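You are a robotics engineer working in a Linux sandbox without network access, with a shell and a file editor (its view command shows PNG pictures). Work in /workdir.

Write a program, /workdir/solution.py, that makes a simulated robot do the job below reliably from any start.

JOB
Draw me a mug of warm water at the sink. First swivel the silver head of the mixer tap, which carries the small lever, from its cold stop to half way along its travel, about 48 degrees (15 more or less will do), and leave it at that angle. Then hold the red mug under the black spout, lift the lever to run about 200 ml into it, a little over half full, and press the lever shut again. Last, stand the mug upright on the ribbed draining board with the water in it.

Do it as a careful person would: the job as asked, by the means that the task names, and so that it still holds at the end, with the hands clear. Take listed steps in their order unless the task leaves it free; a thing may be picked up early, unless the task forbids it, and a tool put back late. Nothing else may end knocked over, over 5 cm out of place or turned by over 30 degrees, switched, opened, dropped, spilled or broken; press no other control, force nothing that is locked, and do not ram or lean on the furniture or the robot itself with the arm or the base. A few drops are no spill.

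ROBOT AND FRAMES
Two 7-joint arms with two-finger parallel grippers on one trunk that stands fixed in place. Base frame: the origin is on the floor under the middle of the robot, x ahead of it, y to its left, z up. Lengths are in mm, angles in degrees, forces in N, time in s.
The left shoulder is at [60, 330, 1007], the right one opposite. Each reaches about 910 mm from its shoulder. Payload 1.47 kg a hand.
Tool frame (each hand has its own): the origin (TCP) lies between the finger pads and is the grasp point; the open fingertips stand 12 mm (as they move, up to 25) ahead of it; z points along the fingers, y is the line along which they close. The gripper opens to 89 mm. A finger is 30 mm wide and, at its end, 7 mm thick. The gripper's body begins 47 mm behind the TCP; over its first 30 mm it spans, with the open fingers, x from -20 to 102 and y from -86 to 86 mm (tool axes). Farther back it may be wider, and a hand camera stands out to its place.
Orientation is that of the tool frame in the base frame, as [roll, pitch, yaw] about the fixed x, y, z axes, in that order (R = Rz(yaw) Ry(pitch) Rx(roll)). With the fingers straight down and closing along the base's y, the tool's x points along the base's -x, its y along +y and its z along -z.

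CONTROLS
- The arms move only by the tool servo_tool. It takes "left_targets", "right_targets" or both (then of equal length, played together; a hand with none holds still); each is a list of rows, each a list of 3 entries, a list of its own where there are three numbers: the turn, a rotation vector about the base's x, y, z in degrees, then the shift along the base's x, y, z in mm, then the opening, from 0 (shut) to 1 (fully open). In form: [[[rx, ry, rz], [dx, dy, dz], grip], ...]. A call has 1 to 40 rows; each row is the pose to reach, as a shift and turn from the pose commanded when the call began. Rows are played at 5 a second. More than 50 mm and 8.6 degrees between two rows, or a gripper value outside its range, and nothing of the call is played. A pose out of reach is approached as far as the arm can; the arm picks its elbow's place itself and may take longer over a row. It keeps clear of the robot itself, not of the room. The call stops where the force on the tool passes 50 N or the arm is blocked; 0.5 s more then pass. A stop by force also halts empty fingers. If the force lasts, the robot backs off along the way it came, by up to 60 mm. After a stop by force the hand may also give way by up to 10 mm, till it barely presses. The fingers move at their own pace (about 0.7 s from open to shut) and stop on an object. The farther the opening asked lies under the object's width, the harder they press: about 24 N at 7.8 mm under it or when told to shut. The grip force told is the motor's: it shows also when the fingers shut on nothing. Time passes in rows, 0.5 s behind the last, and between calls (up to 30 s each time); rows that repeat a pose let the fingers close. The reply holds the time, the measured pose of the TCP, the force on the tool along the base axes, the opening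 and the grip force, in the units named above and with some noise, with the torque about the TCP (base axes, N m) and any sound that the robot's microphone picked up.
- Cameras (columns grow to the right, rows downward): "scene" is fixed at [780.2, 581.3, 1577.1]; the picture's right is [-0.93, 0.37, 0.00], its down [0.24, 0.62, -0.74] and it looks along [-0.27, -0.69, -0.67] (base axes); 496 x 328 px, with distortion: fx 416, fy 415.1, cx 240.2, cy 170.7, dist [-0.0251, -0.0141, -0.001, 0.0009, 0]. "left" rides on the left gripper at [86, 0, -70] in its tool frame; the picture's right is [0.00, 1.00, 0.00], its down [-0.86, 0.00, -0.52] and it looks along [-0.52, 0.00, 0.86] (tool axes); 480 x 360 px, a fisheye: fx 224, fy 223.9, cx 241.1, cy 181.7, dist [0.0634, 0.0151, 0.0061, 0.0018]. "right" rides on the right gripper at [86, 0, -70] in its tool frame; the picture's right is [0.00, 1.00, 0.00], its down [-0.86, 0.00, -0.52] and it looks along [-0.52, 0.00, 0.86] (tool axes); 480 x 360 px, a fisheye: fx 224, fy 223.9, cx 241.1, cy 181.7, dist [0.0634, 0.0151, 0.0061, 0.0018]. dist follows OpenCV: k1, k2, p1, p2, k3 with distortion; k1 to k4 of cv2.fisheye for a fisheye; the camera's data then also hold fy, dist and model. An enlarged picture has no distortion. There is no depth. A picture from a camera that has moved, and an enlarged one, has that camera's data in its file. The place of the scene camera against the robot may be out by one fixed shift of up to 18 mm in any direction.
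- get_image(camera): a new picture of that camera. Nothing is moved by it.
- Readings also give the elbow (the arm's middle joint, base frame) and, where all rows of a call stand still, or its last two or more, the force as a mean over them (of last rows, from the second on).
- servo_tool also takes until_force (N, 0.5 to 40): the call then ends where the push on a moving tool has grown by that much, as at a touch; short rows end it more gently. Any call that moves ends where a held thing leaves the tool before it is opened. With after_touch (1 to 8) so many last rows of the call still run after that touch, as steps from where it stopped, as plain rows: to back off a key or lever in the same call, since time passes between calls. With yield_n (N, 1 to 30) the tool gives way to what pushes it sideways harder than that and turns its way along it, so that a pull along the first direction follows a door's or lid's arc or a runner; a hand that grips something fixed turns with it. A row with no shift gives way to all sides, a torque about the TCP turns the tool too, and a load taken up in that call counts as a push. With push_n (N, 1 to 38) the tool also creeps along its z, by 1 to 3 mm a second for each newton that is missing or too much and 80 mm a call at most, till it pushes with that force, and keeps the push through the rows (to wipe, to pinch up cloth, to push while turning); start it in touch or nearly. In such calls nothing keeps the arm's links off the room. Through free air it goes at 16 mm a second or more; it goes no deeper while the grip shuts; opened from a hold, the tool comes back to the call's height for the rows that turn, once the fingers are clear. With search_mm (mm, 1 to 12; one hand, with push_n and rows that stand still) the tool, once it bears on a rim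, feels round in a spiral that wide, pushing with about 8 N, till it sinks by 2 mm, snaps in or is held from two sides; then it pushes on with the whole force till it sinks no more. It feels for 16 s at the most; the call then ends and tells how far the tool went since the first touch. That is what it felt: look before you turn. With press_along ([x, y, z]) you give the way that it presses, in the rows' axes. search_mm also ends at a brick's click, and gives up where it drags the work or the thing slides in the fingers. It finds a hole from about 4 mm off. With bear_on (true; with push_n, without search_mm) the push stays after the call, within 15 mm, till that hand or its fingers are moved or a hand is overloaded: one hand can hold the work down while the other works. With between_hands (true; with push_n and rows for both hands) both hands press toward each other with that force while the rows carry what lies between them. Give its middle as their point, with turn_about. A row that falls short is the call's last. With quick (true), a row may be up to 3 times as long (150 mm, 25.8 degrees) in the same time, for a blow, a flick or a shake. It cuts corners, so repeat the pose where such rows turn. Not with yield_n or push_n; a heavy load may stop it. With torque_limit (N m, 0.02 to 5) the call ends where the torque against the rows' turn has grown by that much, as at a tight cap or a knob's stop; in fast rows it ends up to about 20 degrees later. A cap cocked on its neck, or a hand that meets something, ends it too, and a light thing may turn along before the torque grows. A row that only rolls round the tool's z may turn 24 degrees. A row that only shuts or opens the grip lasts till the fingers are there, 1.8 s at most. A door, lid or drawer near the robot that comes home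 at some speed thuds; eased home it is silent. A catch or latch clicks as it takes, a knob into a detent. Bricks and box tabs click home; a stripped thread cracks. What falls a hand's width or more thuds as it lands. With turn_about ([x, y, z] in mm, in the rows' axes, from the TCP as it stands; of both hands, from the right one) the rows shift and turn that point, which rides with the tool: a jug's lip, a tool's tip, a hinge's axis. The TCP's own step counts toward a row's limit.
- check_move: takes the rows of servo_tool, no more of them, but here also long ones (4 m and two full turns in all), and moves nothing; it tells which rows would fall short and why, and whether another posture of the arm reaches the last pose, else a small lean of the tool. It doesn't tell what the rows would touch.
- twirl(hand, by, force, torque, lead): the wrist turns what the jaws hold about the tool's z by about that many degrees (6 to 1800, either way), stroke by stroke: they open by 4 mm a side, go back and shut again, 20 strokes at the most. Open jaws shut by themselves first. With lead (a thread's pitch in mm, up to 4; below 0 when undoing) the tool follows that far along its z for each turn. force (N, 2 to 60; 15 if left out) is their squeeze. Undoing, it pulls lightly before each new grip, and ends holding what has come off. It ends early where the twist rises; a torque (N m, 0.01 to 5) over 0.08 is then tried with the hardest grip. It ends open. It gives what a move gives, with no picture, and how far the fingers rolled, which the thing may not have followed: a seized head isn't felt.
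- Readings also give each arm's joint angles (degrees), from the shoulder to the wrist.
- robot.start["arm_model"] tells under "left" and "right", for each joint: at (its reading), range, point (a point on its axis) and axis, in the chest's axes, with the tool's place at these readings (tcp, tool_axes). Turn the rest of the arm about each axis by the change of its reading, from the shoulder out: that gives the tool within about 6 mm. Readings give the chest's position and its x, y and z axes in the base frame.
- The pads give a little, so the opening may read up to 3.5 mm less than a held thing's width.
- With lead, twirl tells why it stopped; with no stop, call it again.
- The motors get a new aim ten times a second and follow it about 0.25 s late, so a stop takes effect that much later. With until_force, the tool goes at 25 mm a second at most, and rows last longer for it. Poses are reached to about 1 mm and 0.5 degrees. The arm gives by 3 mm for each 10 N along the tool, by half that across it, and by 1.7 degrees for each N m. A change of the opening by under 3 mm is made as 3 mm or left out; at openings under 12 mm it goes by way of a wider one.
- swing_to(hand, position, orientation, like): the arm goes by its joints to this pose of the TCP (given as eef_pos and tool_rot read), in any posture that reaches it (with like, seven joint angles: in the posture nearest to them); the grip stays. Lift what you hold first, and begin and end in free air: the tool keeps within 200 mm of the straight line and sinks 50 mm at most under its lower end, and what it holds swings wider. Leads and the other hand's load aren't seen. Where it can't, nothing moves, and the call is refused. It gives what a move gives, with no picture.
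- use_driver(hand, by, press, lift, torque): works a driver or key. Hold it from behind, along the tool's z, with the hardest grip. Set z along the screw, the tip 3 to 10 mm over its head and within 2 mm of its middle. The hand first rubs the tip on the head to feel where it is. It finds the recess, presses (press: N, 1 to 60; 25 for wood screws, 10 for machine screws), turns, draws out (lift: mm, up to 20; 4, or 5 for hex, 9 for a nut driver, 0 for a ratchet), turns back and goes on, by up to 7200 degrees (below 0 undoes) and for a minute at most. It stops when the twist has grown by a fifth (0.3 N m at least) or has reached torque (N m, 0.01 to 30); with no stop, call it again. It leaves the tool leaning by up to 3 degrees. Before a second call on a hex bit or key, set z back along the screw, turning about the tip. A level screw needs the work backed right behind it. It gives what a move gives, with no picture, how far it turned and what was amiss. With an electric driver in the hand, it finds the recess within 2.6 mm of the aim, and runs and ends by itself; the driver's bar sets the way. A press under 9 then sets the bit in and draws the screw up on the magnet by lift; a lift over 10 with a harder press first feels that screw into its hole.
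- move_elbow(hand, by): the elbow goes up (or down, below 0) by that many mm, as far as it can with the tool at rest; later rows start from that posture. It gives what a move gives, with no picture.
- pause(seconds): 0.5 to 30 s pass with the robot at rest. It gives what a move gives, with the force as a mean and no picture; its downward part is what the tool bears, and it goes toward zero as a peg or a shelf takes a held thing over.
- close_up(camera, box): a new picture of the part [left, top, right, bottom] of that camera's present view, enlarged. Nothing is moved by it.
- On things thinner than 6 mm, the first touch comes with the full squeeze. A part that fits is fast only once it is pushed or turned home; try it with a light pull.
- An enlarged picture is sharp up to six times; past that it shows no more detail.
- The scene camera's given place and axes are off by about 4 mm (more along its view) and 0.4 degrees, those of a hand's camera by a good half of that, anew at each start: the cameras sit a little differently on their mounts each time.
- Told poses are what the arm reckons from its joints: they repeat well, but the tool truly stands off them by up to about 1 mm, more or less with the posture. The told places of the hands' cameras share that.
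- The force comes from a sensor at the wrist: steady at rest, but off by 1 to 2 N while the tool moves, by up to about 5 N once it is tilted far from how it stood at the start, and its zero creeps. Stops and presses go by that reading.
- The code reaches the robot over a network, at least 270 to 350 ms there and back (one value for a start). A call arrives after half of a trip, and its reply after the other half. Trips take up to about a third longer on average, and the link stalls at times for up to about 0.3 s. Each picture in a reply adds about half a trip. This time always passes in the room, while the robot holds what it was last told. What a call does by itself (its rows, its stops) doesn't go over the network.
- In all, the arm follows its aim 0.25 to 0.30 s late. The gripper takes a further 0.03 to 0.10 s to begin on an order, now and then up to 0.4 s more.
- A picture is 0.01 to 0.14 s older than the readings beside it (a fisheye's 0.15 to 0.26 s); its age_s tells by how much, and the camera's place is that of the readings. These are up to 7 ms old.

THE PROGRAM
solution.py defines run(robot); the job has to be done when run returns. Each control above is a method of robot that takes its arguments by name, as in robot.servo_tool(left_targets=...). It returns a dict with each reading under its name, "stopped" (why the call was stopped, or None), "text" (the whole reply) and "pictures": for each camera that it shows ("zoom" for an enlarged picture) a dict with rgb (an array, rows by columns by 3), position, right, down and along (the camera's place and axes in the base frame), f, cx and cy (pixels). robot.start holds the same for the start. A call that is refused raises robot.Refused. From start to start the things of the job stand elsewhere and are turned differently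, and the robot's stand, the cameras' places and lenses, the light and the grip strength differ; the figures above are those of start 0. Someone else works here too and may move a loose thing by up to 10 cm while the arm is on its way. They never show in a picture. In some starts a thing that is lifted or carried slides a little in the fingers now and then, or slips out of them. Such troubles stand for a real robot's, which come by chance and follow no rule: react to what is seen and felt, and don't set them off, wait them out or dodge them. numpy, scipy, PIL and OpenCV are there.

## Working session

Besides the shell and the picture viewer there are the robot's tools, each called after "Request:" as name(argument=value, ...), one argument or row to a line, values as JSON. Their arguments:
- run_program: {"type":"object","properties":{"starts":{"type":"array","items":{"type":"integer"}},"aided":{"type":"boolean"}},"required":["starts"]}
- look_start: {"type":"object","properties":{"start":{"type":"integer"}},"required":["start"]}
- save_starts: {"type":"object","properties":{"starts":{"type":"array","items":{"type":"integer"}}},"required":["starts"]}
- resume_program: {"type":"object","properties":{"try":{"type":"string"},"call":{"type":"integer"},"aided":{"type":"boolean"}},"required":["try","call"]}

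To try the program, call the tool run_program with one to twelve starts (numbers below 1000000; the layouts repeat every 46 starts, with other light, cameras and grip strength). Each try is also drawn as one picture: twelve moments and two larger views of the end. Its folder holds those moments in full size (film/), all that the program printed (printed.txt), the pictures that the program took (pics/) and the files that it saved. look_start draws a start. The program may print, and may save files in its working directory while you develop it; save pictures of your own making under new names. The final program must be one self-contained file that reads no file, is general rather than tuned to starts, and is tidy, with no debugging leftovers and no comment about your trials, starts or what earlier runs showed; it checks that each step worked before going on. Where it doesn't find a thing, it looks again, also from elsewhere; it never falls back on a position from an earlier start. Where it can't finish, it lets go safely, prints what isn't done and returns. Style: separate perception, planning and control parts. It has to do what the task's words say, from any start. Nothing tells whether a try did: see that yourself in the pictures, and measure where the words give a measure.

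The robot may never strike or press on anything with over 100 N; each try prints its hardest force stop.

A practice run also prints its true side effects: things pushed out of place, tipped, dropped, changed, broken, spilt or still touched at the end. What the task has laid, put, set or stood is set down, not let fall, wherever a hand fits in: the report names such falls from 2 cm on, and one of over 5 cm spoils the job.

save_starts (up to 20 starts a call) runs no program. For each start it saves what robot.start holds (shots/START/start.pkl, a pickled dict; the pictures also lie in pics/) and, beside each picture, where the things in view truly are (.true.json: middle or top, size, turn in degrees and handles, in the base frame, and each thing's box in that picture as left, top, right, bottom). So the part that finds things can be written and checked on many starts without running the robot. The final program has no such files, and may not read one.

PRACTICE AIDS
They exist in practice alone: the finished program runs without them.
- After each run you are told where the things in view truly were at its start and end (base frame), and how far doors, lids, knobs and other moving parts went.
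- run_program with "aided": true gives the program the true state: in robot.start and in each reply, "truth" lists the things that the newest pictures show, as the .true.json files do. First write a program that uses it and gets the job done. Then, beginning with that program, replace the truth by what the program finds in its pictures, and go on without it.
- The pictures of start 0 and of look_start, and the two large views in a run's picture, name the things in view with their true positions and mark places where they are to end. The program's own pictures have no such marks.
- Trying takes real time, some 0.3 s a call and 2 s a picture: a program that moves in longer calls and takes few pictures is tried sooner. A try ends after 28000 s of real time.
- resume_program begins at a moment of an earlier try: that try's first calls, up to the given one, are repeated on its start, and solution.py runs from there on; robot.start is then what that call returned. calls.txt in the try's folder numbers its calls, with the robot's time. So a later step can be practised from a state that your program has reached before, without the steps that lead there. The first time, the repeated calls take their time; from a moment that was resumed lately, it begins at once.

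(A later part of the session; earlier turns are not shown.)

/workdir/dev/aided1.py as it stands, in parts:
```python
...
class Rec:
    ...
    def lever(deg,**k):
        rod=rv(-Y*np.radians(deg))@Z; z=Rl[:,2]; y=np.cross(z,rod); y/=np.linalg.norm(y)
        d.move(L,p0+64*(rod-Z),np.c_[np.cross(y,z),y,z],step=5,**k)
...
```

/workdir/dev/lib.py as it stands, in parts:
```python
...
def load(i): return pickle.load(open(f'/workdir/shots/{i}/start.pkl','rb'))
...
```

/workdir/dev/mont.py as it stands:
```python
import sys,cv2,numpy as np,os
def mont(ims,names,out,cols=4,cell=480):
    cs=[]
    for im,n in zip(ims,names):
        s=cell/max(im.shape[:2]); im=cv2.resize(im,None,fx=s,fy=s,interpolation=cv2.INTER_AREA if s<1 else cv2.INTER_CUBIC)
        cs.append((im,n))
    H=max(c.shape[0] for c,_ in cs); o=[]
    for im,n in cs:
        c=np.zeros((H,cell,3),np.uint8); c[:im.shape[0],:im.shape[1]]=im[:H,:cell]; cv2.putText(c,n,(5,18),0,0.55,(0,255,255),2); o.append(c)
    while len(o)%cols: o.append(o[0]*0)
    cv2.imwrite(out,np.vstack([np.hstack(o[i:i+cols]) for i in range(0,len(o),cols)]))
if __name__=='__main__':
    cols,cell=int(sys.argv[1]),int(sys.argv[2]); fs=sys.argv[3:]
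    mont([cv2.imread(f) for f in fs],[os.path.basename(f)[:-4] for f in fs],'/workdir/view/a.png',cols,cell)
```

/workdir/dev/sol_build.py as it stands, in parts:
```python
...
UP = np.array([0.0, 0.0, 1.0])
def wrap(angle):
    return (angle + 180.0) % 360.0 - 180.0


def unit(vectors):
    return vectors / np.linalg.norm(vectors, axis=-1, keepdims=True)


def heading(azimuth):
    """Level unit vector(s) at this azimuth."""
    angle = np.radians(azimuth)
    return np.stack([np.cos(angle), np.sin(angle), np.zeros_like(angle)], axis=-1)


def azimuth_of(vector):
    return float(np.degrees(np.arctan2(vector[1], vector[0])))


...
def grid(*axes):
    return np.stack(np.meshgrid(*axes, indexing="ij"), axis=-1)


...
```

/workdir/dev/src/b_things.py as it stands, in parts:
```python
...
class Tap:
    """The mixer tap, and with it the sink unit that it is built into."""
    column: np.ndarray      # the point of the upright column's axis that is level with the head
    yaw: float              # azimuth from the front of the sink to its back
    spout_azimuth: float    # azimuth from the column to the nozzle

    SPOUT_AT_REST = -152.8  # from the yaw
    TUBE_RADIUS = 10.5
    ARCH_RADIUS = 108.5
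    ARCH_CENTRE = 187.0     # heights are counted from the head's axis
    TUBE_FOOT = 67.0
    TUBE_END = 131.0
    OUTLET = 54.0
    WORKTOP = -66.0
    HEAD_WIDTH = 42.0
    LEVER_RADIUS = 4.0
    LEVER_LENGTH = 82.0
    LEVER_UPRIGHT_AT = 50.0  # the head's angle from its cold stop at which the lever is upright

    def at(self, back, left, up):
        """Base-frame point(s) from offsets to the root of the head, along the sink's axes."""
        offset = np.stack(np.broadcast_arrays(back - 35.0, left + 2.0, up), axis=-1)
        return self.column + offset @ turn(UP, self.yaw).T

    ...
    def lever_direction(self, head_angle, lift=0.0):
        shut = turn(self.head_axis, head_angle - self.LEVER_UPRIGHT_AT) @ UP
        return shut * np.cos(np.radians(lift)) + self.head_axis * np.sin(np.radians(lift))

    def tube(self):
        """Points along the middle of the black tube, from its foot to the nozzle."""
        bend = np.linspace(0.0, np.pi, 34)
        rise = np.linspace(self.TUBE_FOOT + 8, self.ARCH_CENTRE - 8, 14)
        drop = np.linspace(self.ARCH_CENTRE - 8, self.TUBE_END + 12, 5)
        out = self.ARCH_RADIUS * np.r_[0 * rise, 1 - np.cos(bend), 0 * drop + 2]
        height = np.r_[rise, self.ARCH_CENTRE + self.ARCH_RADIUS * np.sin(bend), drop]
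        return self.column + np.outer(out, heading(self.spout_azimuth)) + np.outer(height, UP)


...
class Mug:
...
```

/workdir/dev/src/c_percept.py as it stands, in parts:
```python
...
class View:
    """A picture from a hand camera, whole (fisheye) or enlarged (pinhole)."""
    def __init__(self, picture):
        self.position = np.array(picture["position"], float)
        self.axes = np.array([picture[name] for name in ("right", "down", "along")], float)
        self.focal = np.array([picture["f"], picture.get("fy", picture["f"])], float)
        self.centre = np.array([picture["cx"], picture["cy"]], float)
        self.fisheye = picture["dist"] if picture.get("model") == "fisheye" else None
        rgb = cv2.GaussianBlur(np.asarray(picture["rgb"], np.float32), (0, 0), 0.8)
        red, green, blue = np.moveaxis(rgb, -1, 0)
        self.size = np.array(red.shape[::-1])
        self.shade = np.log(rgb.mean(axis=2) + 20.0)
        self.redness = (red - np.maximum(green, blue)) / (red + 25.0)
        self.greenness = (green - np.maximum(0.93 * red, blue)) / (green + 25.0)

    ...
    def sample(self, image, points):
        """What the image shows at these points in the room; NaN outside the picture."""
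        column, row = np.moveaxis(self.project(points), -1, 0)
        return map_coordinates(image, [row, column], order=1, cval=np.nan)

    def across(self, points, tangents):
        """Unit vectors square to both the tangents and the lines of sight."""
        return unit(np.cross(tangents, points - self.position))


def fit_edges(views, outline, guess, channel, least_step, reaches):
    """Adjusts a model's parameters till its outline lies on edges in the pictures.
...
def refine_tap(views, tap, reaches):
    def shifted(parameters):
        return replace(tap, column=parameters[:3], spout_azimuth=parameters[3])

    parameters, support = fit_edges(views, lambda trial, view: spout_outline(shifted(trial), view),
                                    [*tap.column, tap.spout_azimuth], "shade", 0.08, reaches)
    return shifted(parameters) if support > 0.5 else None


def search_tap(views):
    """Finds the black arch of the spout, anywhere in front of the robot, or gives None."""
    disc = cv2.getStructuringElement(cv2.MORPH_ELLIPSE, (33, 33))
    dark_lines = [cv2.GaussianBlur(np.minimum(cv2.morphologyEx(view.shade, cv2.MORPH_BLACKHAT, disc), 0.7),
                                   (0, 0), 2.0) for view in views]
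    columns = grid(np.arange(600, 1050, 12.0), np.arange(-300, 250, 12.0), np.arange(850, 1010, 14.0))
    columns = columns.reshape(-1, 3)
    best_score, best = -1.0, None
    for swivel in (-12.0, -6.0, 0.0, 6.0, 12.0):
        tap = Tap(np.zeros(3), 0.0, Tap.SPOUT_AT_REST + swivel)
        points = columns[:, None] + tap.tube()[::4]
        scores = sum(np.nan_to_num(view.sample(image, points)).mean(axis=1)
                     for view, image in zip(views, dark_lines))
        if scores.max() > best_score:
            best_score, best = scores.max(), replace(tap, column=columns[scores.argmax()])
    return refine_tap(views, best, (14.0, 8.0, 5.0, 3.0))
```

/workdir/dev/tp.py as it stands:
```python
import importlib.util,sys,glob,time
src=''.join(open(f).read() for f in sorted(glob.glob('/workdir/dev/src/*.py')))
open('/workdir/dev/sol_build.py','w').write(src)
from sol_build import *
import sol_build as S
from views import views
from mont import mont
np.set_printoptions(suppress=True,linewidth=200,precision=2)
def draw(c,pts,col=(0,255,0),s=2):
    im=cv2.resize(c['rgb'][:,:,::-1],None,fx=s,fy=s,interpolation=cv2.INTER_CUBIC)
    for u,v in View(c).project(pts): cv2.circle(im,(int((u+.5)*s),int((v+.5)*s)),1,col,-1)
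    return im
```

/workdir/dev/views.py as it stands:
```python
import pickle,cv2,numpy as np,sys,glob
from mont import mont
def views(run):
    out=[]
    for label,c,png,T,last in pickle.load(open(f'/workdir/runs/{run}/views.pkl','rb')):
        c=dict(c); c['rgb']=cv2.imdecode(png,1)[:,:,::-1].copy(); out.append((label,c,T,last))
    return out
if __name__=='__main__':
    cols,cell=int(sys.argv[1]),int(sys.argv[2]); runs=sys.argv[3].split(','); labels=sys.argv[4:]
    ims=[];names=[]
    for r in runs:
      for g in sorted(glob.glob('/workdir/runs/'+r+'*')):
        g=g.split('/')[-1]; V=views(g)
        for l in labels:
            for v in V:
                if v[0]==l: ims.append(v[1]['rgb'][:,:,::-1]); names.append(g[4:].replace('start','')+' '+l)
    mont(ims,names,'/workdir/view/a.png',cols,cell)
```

View /workdir/view/a.png

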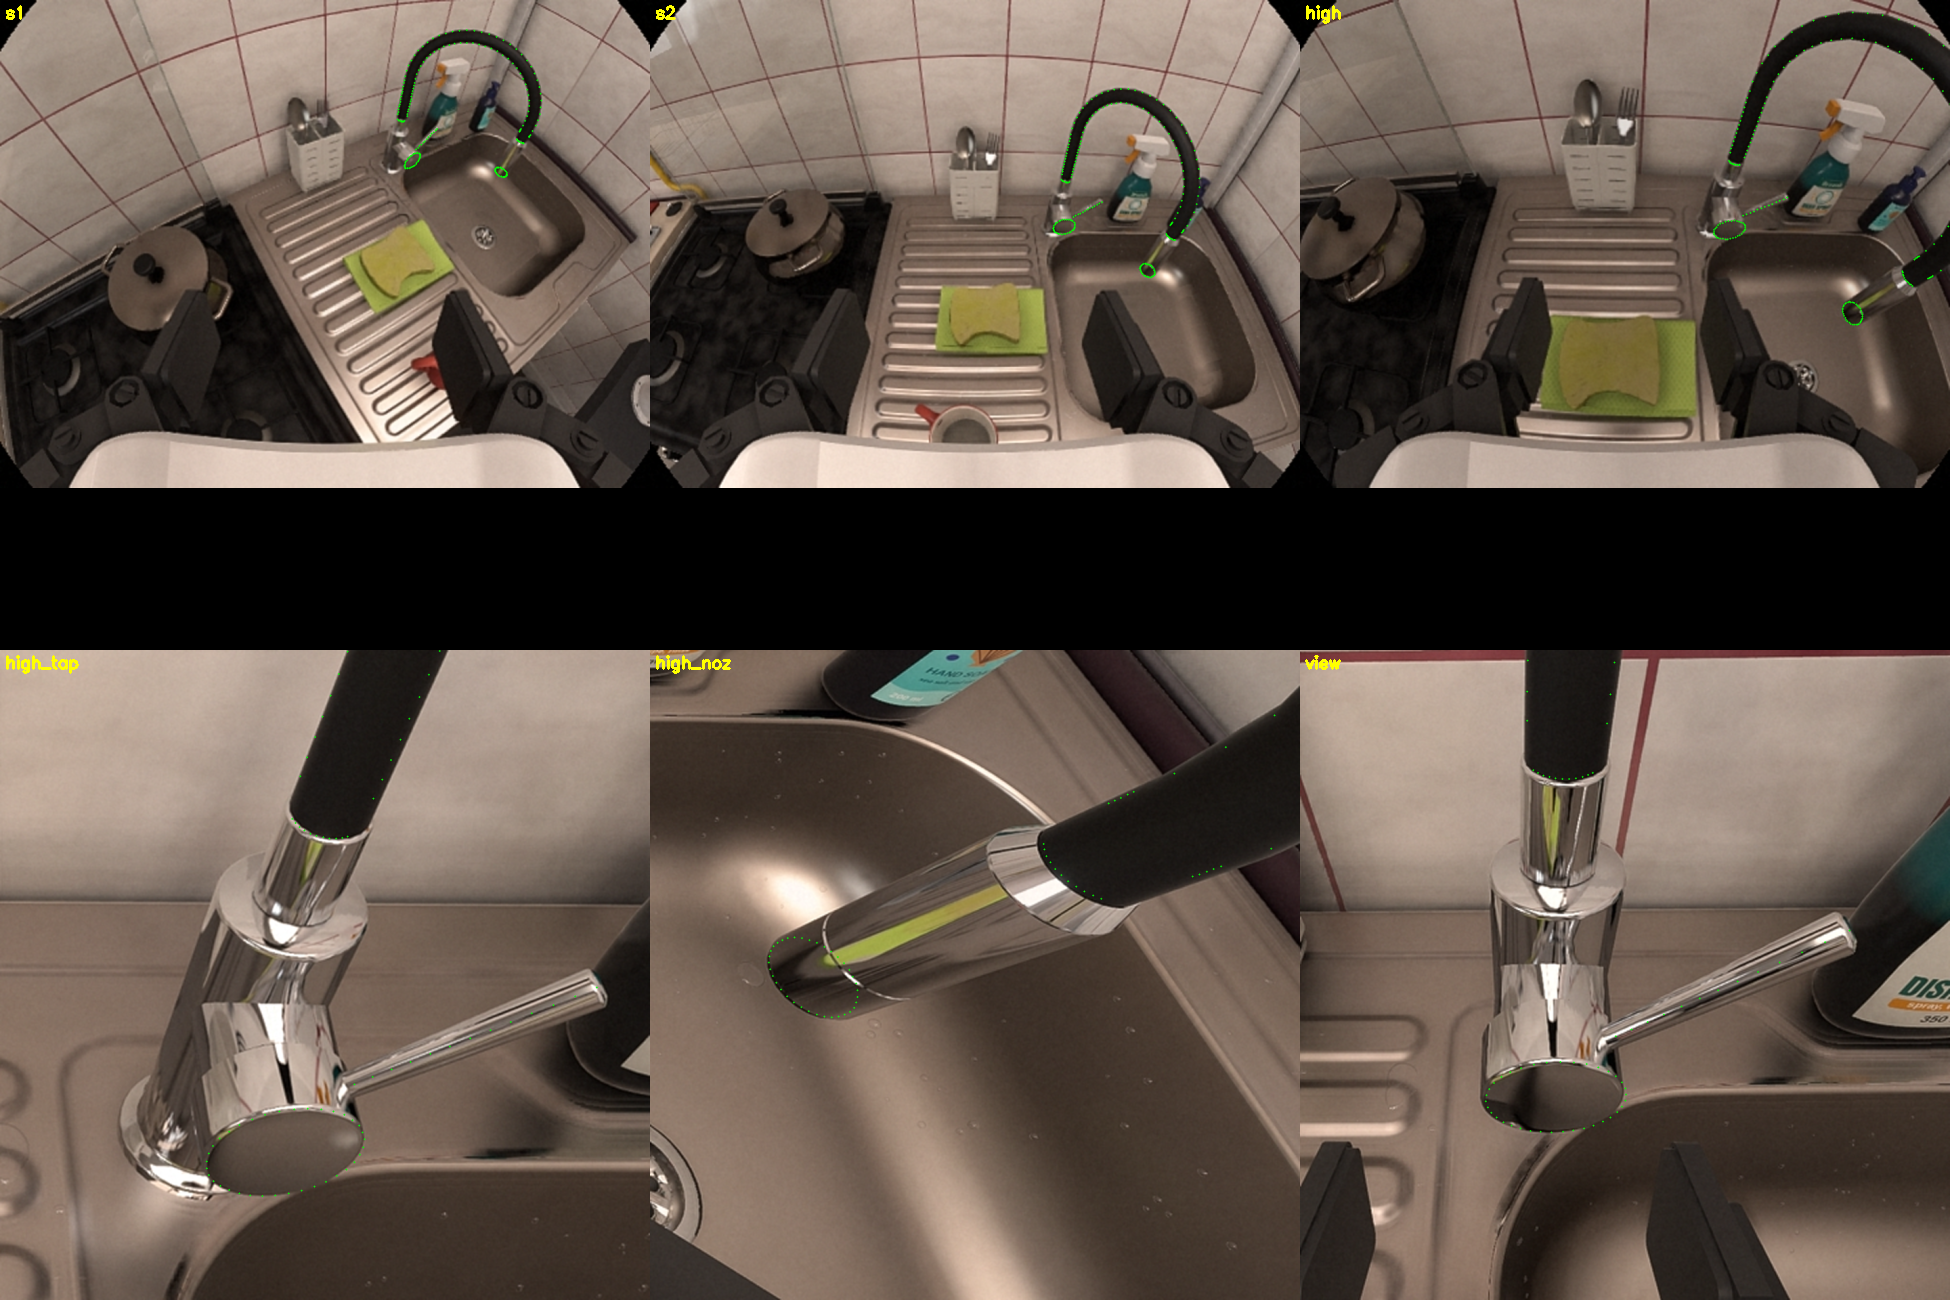

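```bash
cd /workdir/dev; python - <<'EOF'
s=open('src/b_things.py').read()
s=s.replace("TUBE_RADIUS = 10.5","TUBE_RADIUS = 9.7").replace("ARCH_RADIUS = 108.5","ARCH_RADIUS = 108.3").replace("ARCH_CENTRE = 187.0","ARCH_CENTRE = 159.7").replace("TUBE_FOOT = 67.0","TUBE_FOOT = 67.8").replace("TUBE_END = 131.0","TUBE_END = 134.3").replace("OUTLET = 54.0","OUTLET = 52.0")
s=s.replace("left + 2.0","left + 0.5").replace("drop = np.linspace(self.ARCH_CENTRE - 8, self.TUBE_END + 12, 5)","drop = np.linspace(self.ARCH_CENTRE - 8, self.TUBE_END + 8, 2)").replace("self.ARCH_CENTRE - 8, 14)","self.ARCH_CENTRE - 8, 12)")
open('src/b_things.py','w').write(s)
s=open('src/c_percept.py').read()
s=s.replace("self.shade = np.log(rgb.mean(axis=2) + 20.0)","self.shade = rgb.mean(axis=2) / 128.0")
s=s.replace("""    dark_lines = [cv2.GaussianBlur(np.minimum(cv2.morphologyEx(view.shade, cv2.MORPH_BLACKHAT, disc), 0.7),
                                   (0, 0), 2.0) for view in views]
""","""    dark_lines = [cv2.morphologyEx(np.log(view.shade + 0.15), cv2.MORPH_BLACKHAT, disc) for view in views]
    dark_lines = [cv2.GaussianBlur(np.minimum(image, 0.7), (0, 0), 2.0) for image in dark_lines]
""").replace('"shade", 0.08, reaches','"shade", 0.04, reaches')
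s+='''

def rib_yaw(view, tap):
    """The sink's yaw, from the way the ribs of its draining board run; None if none show."""
    yaws = np.arange(-20.0, 20.1, 0.25)
    back, left = np.moveaxis(grid(np.arange(-110.0, 30.0, 2.0), np.arange(90.0, 270.0, 5.0)), -1, 0)
    contrasts = []
    for yaw in yaws:
        patch = view.sample(view.shade, replace(tap, yaw=yaw).at(back, left, tap.WORKTOP))
        contrasts.append(np.abs(np.nan_to_num(np.diff(patch, axis=0)).mean(axis=1)).std())
    if max(contrasts) < 2.0 * np.median(contrasts):
        return None
    return float(yaws[np.argmax(contrasts)])


def head_angle(view, tap):
    """How far the head stands from its cold stop, read off the streaks along its shiny lever."""
    angles = np.arange(-6.0, 101.0, 1.0)
    lengths = np.arange(30.0, tap.LEVER_LENGTH - 2, 1.5)
    widths = np.arange(-tap.LEVER_RADIUS - 1.0, tap.LEVER_RADIUS + 1.1, 0.5)
    scores = []
    for angle in angles:
        direction = tap.lever_direction(angle)
        middle = tap.lever_pivot + np.outer(lengths, direction)
        side = view.across(middle, direction)
        patch = view.sample(view.shade, middle[:, None] + widths[:, None] * side[:, None])
        crosswise = np.abs(np.diff(patch, axis=1)).mean(axis=1)[1:]
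        lengthwise = np.abs(np.diff(patch, axis=0)).mean(axis=1)
        scores.append(np.nan_to_num(np.percentile(crosswise - lengthwise / 3.0, 25)))
    scores = np.array(scores)
    best = angles[scores.argmax()]
    if scores.max() < 2.0 * max(scores[np.abs(angles - best) > 12.0].max(), 0.005):
        return None
    peak = (np.abs(angles - best) <= 8.0) * np.maximum(scores - scores.max() / 2, 0.0)
    return float(np.average(angles, weights=peak))


def refine_mug(view, mug, freedoms, reaches=(5.0, 3.0, 2.0)):
    """Fits the rim: its place on the level (2 freedoms), its height too (3), or its lean too (5)."""
    sideways = mug.spokes(4)[:2]

    def shifted(parameters):
        change = np.r_[parameters, np.zeros(5 - freedoms)]
        return replace(mug, rim=mug.rim + change[:3], axis=unit(mug.axis + change[3:] @ sideways / 40.0))

    def outline(parameters, _view):
        trial = shifted(parameters)
        spokes = trial.spokes(60)
        return trial.rim + trial.LINING_RADIUS * spokes, spokes

    parameters, support = fit_edges([view], outline, np.zeros(freedoms), "redness", 0.03, reaches)
    return shifted(parameters) if support > 0.55 else None


def search_mug(view, tap, level):
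    """Finds the red ring of a mug that stands upright at this level, or gives None."""
    back, left = np.moveaxis(grid(np.arange(-480.0, 0.0, 3.0), np.arange(-400.0, 420.0, 3.0)), -1, 0)
    rims = tap.at(back.ravel(), left.ravel(), level + Mug.HEIGHT - tap.column[2])
    spokes = heading(np.arange(0.0, 360.0, 20.0))
    red = np.clip(view.redness, 0.15, 0.45)
    ring = view.sample(cv2.dilate(red, np.ones((3, 3))), rims[:, None] + (Mug.RADIUS - 0.5) * spokes)
    inside = view.sample(red, rims[:, None] + (Mug.RADIUS - 9.0) * spokes)
    scores = np.nan_to_num(ring - inside).mean(axis=1)
    if scores.max() < 0.06:
        return None
    mug = refine_mug(view, Mug(rims[scores.argmax()], UP), 2)
    return mug and refine_mug(view, mug, 3, (3.0, 2.0))


def handle_azimuth(view, mug):
    """The way the handle points, in a view from above; None if it doesn't show."""
    azimuths = np.arange(0.0, 360.0, 3.0)
    bow = [(52.0, -14.0), (58.0, -15.0), (64.0, -19.0), (69.0, -26.0), (72.0, -36.0)]
    points = np.stack([mug.rim + out * heading(azimuths) + up * UP for out, up in bow], axis=1)
    red = np.nan_to_num(view.sample(np.clip(view.redness, 0.2, 0.5), points), nan=0.2).mean(axis=1)
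    scores = red - np.maximum(np.roll(red, 7), np.roll(red, -7))
    if scores.max() < 0.1:
        return None
    near = np.abs(wrap(azimuths - azimuths[scores.argmax()])) <= 15.0
    return azimuth_of((near * np.maximum(scores, 0.0)) @ heading(azimuths))


def is_free(view, foot, radius):
    """Whether the worktop shows, with no cloth or sponge on it, within this radius of a point."""
    points = foot + grid(np.linspace(0.0, radius, 8), np.zeros(24))[..., :1] * heading(np.arange(0.0, 360.0, 15.0))
    return bool(np.mean(view.sample(view.greenness, points) < 0.1) > 0.99)
'''
open('src/c_percept.py','w').write(s)
EOF
python - <<'EOF'
from tp import *
VV=views('009_start0'); V={l:View(c) for l,c,T,_ in VV}; TT={l:T for l,c,T,_ in VV}
t=time.time(); tap=search_tap([V['s1'],V['s2']]); print(tap,time.time()-t)
tap=refine_tap([V[k] for k in('s1','s2','high','high_tap','pre_tap')],tap,(5,3,2)); print(tap,tap.outlet)
for k in ('s1','s2','high','view'): t=time.time(); print(k,rib_yaw(V[k],tap),time.time()-t)
for k in ('high_tap','view_tap','pre_tap','view2_tap','pre2_tap','lprez','high','high3'): t=time.time(); print(k,head_angle(V[k],tap),time.time()-t)
for k in ('s2','board','top130','top45','top45z','top_in','top_left','via','sidepre','sideprez','side70','side70z','side_in','end','endz','high','s1'):
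    m=TT[k]['mug']; M=np.array(m['centre'])-19*heading(m['yaw']); M[2]=m['foot_top_z'][1]
    t=time.time(); mug=search_mug(V[k],tap,tap.worktop); print(k,mug and (mug.rim-M,handle_azimuth(V[k],mug)),m['yaw'],round(time.time()-t,2))
for k in ('top_in','top_held','top_held2','side_in','held','held2','stage','under','full','full2','full3'):
    m=TT[k]['mug']; M=np.array(m['centre'])-19*heading(m['yaw']); M[2]=m['foot_top_z'][1]
    for fr in (2,3,5):
        mug=refine_mug(V[k],Mug(M+[2,-2,0],UP),fr); print(k,fr,mug and (mug.rim-M,round(mug.lean,1)),end=' | ')
    print()
print([is_free(V['board'],tap.at(b,150,-66),55) for b in range(-380,-240,10)])
EOF
```

```text
Tap(column=array([895.33, -60.77, 928.93]), yaw=0.0, spout_azimuth=np.float64(-152.8409764228842)) 0.30326008796691895
Tap(column=array([895.24, -60.92, 928.34]), yaw=0.0, spout_azimuth=np.float64(-152.76068743201293)) [ 702.66 -160.06  980.34]
s1 0.25 0.041606903076171875
s2 0.0 0.04034876823425293
high -0.25 0.04064607620239258
view 0.25 0.040360450744628906
high_tap 1.2630869163851675 0.02325439453125
view_tap 1.3628134535275827 0.023739099502563477
pre_tap None 0.023456573486328125
view2_tap 50.14747435501583 0.023014068603515625
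pre2_tap 50.143123393957126 0.022968053817749023
lprez 48.82985329265959 0.02332019805908203
high None 0.024125099182128906
high3 None 0.023838281631469727
s2 None 57.0 0.18
board None 57.0 0.14
top130 (array([5.26, 4.62, 4.79]), 54.330153773671476) 57.0 0.15
top45 (array([5.29, 4.83, 3.88]), 53.54362922558381) 57.0 0.14
top45z (array([5.16, 4.46, 3.95]), 53.72481003047693) 57.0 0.13
top_in None 57.0 0.13
top_left (array([5.85, 3.76, 2.7 ]), 38.618005094390924) 42.0 0.14
via None 42.0 0.13
sidepre None 42.0 0.13
sideprez None 42.0 0.13
side70 None 42.0 0.14
side70z None 42.0 0.14
side_in None 42.0 0.16
end None 42.0 0.14
endz None 42.0 0.14
high None 57.0 0.13
s1 None 57.0 0.15
top_in 2 None | top_in 3 (array([4.54, 4.33, 1.31]), 0.0) | top_in 5 None | 
top_held 2 None | top_held 3 (array([4.78, 5.04, 1.32]), 0.0) | top_held 5 None | 
top_held2 2 None | top_held2 3 (array([5.7 , 3.92, 1.18]), 0.0) | top_held2 5 None | 
side_in 2 None | side_in 3 (array([-0.17,  0.79,  5.58]), 0.0) | side_in 5 (array([-0.29,  0.95,  5.73]), 0.8) | 
held 2 None | held 3 (array([-0.6 ,  0.86,  5.29]), 0.0) | held 5 (array([-0.87,  1.13,  5.3 ]), 1.6) | 
held2 2 None | held2 3 (array([-0.18, -0.04,  5.12]), 0.0) | held2 5 (array([-0.38,  0.15,  5.03]), 1.3) | 
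stage 2 None | stage 3 (array([-0.07,  0.61,  5.27]), 0.0) | stage 5 (array([-0.36,  0.97,  4.94]), 2.7) | 
under 2 None | under 3 (array([-0.65,  1.15,  5.08]), 0.0) | under 5 (array([-0.79,  1.43,  5.  ]), 1.7) | 
full 2 None | full 3 (array([-0.52,  1.06,  5.02]), 0.0) | full 5 (array([-0.63,  1.33,  5.02]), 1.6) | 
full2 2 None | full2 3 (array([0.11, 0.59, 5.99]), 0.0) | full2 5 (array([-0.1 ,  0.98,  6.  ]), 2.0) | 
full3 2 None | full3 3 (array([-1.03,  0.71,  6.13]), 0.0) | full3 5 (array([-1.2 ,  0.93,  6.1 ]), 1.1) | 
[True, True, True, True, True, True, True, True, True, True, True, True, True, True]
```

```bash
cd /workdir/dev; cat > calib2.py <<'EOF'
from tp import *
from lib import load
def pose(st,h): return np.array(st[h+'_eef_pos']),Rotation.from_euler('xyz',st[h+'_tool_rot'],degrees=True).as_matrix()
VV=views('009_start0')
ims=[];names=[]
def pts():
    P=[]
    for s in(1,-1):
        P+=list(np.linspace([15,s*51.5,12],[15,s*51.5,-20],9))+list(np.linspace([15,s*44.5,12],[-15,s*44.5,12],9))+list(np.linspace([-15,s*44.5,12],[-15,s*44.5,-20],9))
    return np.array(P)
for l,c,T,last in VV:
    if l in('s2','sidepre'):
        h='left' if l=='s2' else 'right'; p,R=pose(last,h); print(((c['position']-p)@R).round(1),(np.array([c['right'],c['down'],c['along']])@R).round(3).tolist())
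        ims.append(draw(c,p+pts()@R.T,s=4)[760:1300,300:1620]); names.append(l)
for i in (1,2,3,4):
    st=load(i); c=st['pictures']['left']; p,R=pose(st,'left'); print(((c['position']-p)@R).round(1),(np.array([c['right'],c['down'],c['along']])@R).round(3).tolist(),st['left_finger_gap'],c['f'],c['cx'],c['cy'])
    ims.append(draw(c,p+pts()@R.T,s=4)[760:1300,300:1620]); names.append(str(i))
mont(ims,names,'/workdir/view/a.png',2,900)
EOF
python calib2.py
```

```text
[ 86.2  -1.1 -70.3] [[0.001, 1.0, 0.001], [-0.857, 0.001, -0.516], [-0.516, -0.0, 0.857]]
[ 86.3   0.3 -70.3] [[0.001, 1.0, 0.001], [-0.856, 0.001, -0.517], [-0.517, -0.001, 0.856]]
[ 85.8  -0.9 -70.8] [[0.0, 1.0, 0.001], [-0.856, 0.001, -0.518], [-0.518, -0.001, 0.856]] 88.9 224.0 241.1 181.7
[ 86.3  -0.8 -70.5] [[0.0, 1.0, -0.001], [-0.856, -0.0, -0.518], [-0.518, 0.001, 0.856]] 88.8 224.0 241.1 181.7
[ 84.7  -0.3 -70.8] [[-0.001, 1.0, 0.0], [-0.855, -0.001, -0.519], [-0.519, -0.001, 0.855]] 88.9 224.0 241.1 181.7
[ 86.5   0.7 -70.9] [[-0.0, 1.0, -0.001], [-0.855, -0.001, -0.518], [-0.518, 0.001, 0.855]] 88.9 224.0 241.1 181.7
```

View /workdir/view/a.png

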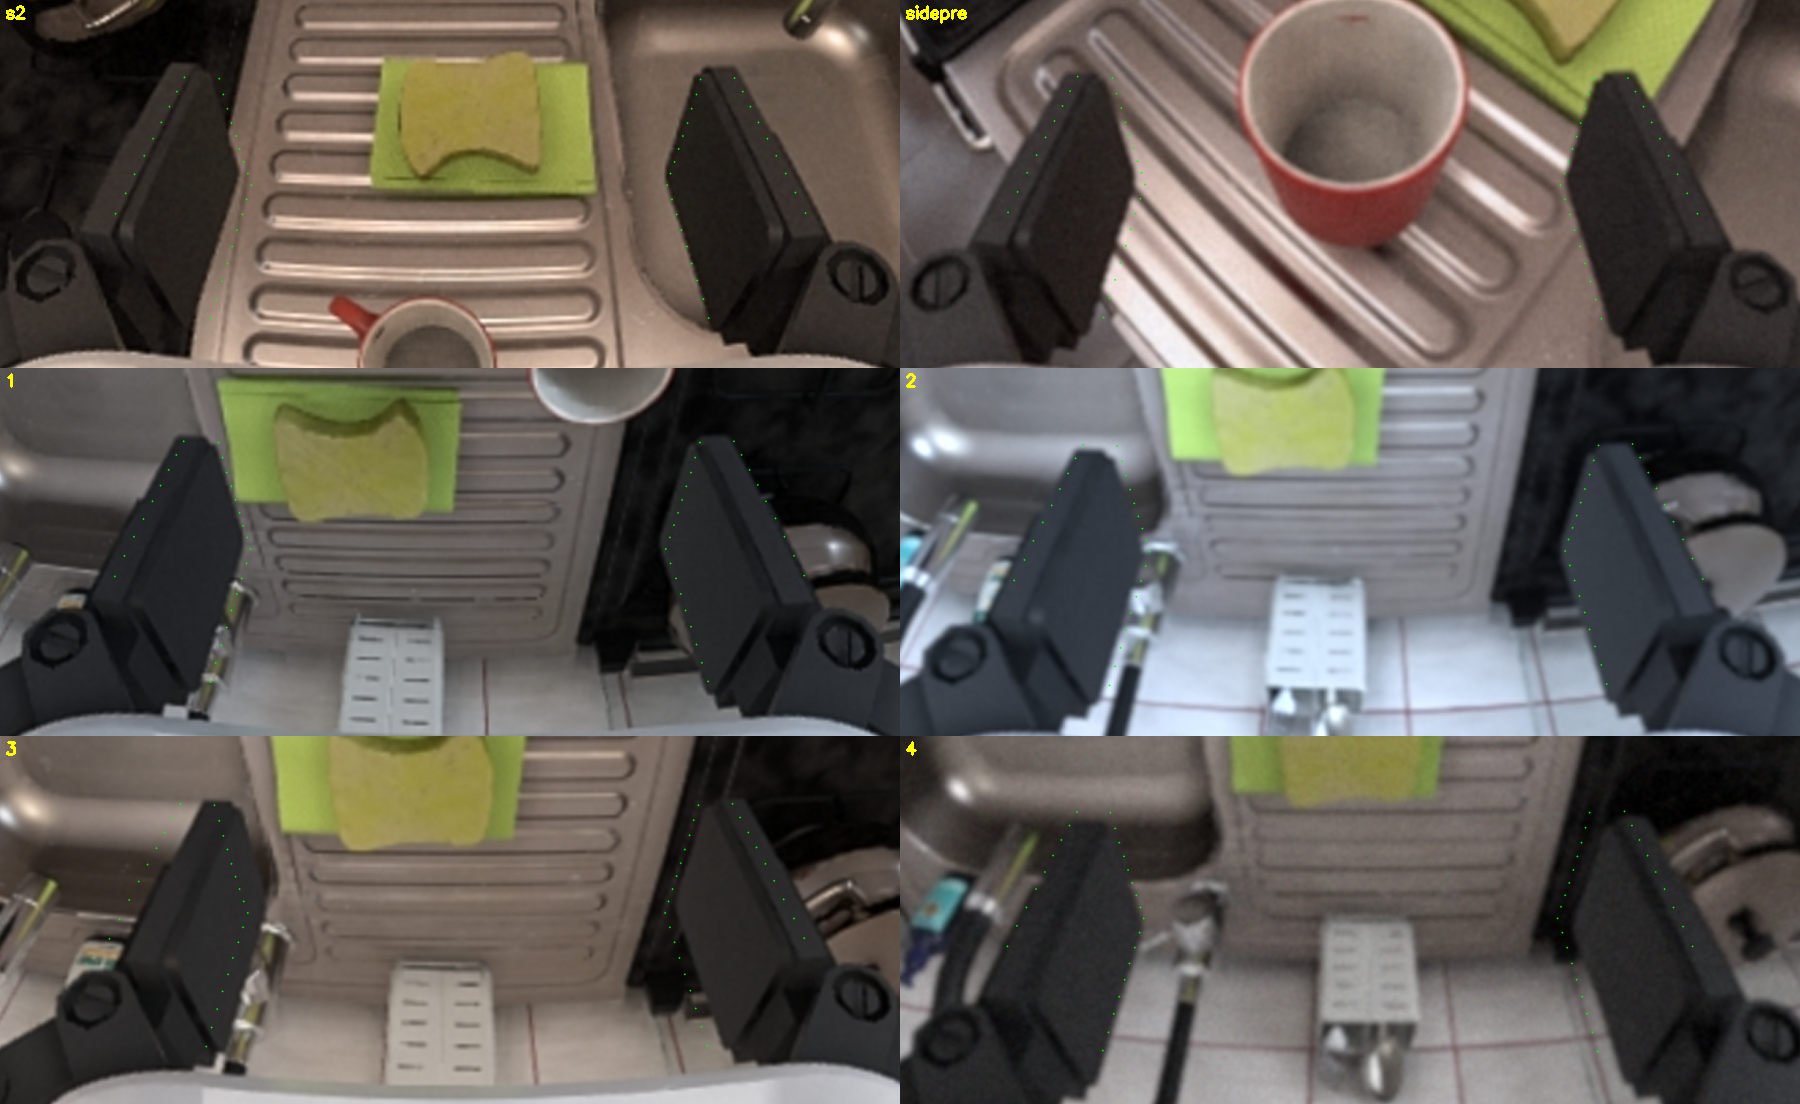

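```bash
cd /workdir/dev; cat > calib2.py <<'EOF'
from tp import *
from lib import load
def pose(st,h): return np.array(st[h+'_eef_pos']),Rotation.from_euler('xyz',st[h+'_tool_rot'],degrees=True).as_matrix()
VV=views('009_start0')
for l,c,T,last in VV:
    if c.get('model')=='fisheye':
        h=min(('left','right'),key=lambda h:np.linalg.norm(np.array(last[h+'_eef_pos'])-c['position'])); p,R=pose(last,h); print(h[0],l,((c['position']-p)@R).round(1),end='; ')
print()
def model(g):
    # inner face y, tip z, half width near, half width far, outer y
    yi,zt,xn,xf,yo=g; P=[];N=[]
    for s in(1,-1):
        for a,b,n,k in (((xn-5,yi,zt),(-xf+4,yi,zt),(0,-.7,.7),8),((-xf,yi,zt-5),(-xf,yi,-16),(-.5,-.85,0),7),((xn,yo,zt-4),(xn,yo,zt-14),(.4,.9,0),4),((xn,yi+2,zt),(xn,yo-2,zt),(.7,0,.7),3)):
            P+=list(np.linspace(a,b,k)*[1,s,1]); N+=[np.array(n)*[1,s,1]]*k
    return np.array(P),np.array(N)
data=[]
for i in range(46):
    st=load(i)
    for h in('left','right'): data.append((i,h,View(st['pictures'][h]),pose(st,h),st['pictures'][h]))
g=np.array([44.5,12,15,15,51.5])
for it in range(3):
    out=[]
    for i,h,v,(p,R),c in data:
        P,N=model(g)
        e,s=fit_edges([v],lambda e,v:(p+(P-e)@R.T,N@R.T),[0,0,0],'shade',0.04,(7,4,2,1.5)); out.append([*e,s])
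    out=np.array(out); ok=out[:,3]>0.75
    print('n',ok.sum(),'mean',out[ok].mean(0),'sd',out[ok].std(0),'max',np.abs(out[ok]).max(0))
    mean=out[ok,:3].mean(0)
    vs=[]
    for (i,h,v,(p,R),c),o,k in zip(data,out,ok):
        if k: v.fix=(p,R,o[:3]-mean); vs.append(v)
    def ol(g,v):
        p,R,e=v.fix; P,N=model(g); return p+(P-e)@R.T,N@R.T
    g,s=fit_edges(vs,ol,g,'shade',0.04,(2,1.5)); print('g',g,s)
print(np.c_[[d[0] for d in data],out][:16])
P,N=model(g)
for h,ks in(('left',['s2','high3','top130']),('right',['via','sidepre','side70'])):
  for l,c,T,last in VV:
    if l in ks:
        p,R=pose(last,h); print(l,fit_edges([View(c)],lambda e,v:(p+(P-e)@R.T,N@R.T),[0,0,0],'shade',0.04,(7,4,2,1.5)))
ims=[]
for (i,h,v,(p,R),c),o in list(zip(data,out))[1:13:2]:
    ims.append(draw(c,p+(P-o[:3])@R.T,s=4)[760:1300,300:1620])
mont(ims,'123456','/workdir/view/a.png',2,900)
EOF
python calib2.py
```

```text
l s1 [ 86.1  -0.1 -70.7]; l s2 [ 86.2  -1.1 -70.3]; l high [ 85.3  -1.1 -70.3]; l view [ 85.2  -1.3 -70.3]; l pre [ 84.7  -1.2 -70.3]; l pre2 [ 85.7  -1.  -70.8]; l view2 [ 85.8  -1.4 -70.1]; l board [ 85.7  -0.9 -70.7]; l top130 [ 86.2  -0.9 -70.4]; l top45 [ 86.1  -1.  -71.1]; l top_in [ 85.7  -0.9 -70.9]; l top_held [ 86.1  -0.9 -70.5]; l top_held2 [ 85.9  -0.8 -70.7]; l top_left [ 85.6  -1.  -71.1]; r via [ 85.3   1.3 -71.5]; r sidepre [ 86.3   0.3 -70.3]; r side70 [ 86.3   0.1 -70.3]; r side_in [ 86.2   0.4 -70.5]; r held [ 86.3   0.1 -70.2]; r held2 [ 86.4   0.3 -70.6]; r stage [ 86.6   0.4 -70.7]; r under [ 86.4   0.4 -70.6]; l high3 [ 85.9  -1.1 -70.6]; l lpre [ 86.4  -1.1 -70.3]; l lgrip [ 86.1  -0.9 -70.5]; r flow [ 86.3   0.2 -70.5]; l x [ 86.1  -0.7 -70.7]; l lback [ 85.9  -0.7 -70.2]; r full [ 86.4   0.3 -70.4]; r full2 [ 86.    0.4 -70.3]; r full3 [ 86.2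   0.1 -70.9]; r end [ 86.4   0.2 -70.8]; 
n 34 mean [-1.03  0.14  1.41  0.84] sd [1.92 1.39 3.19 0.05] max [3.93 2.82 6.79 0.95]
g [44.47 10.81 15.43 13.94 52.08] 0.8556149732620321
n 37 mean [0.08 0.19 0.03 0.85] sd [1.91 1.35 2.97 0.05] max [4.95 2.81 7.95 0.95]
g [44.47 10.92 15.18 14.1  52.15] 0.8531941031941032
n 37 mean [-0.1   0.19  0.11  0.85] sd [1.9  1.35 2.96 0.05] max [4.76 2.81 7.86 0.95]
g [44.44 10.87 15.21 14.04 52.13] 0.8538083538083538
[[  0.     2.11   1.07  -3.89   0.52]
 [  0.    -1.5    1.01   0.83   0.84]
 [  1.     2.94   2.87  -5.48   0.64]
 [  1.    -2.73  -1.6    2.92   0.84]
 [  2.     5.25   3.22  -5.19   0.61]
 [  2.    -1.28  -1.54   4.91   0.82]
 [  3.     4.93  -2.61 -13.73   0.52]
 [  3.    -1.18   1.91   2.7    0.95]
 [  4.     6.77   2.12  -7.49   0.5 ]
 [  4.     1.39  -1.84  -3.69   0.82]
 [  5.     2.36   0.    -3.55   0.64]
 [  5.     4.76   1.83  -2.97   0.86]
 [  6.     0.56   0.49  -1.36   0.59]
 [  6.    -0.7    0.44   0.83   0.77]
 [  7.     1.4    0.98   0.02   0.52]
 [  7.    -1.45  -1.27   0.56   0.89]]
s2 (array([-2.7 ,  1.54, -1.05]), 0.75)
top130 (array([-2.46,  1.17, -1.31]), 0.8863636363636364)
high3 (array([-2.14,  1.51, -1.01]), 1.0)
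via (array([-1.83, -0.31,  0.97]), 0.9318181818181818)
sidepre (array([-2.49,  0.52,  0.39]), 1.0)
side70 (array([-2.52,  0.65,  0.45]), 1.0)
```

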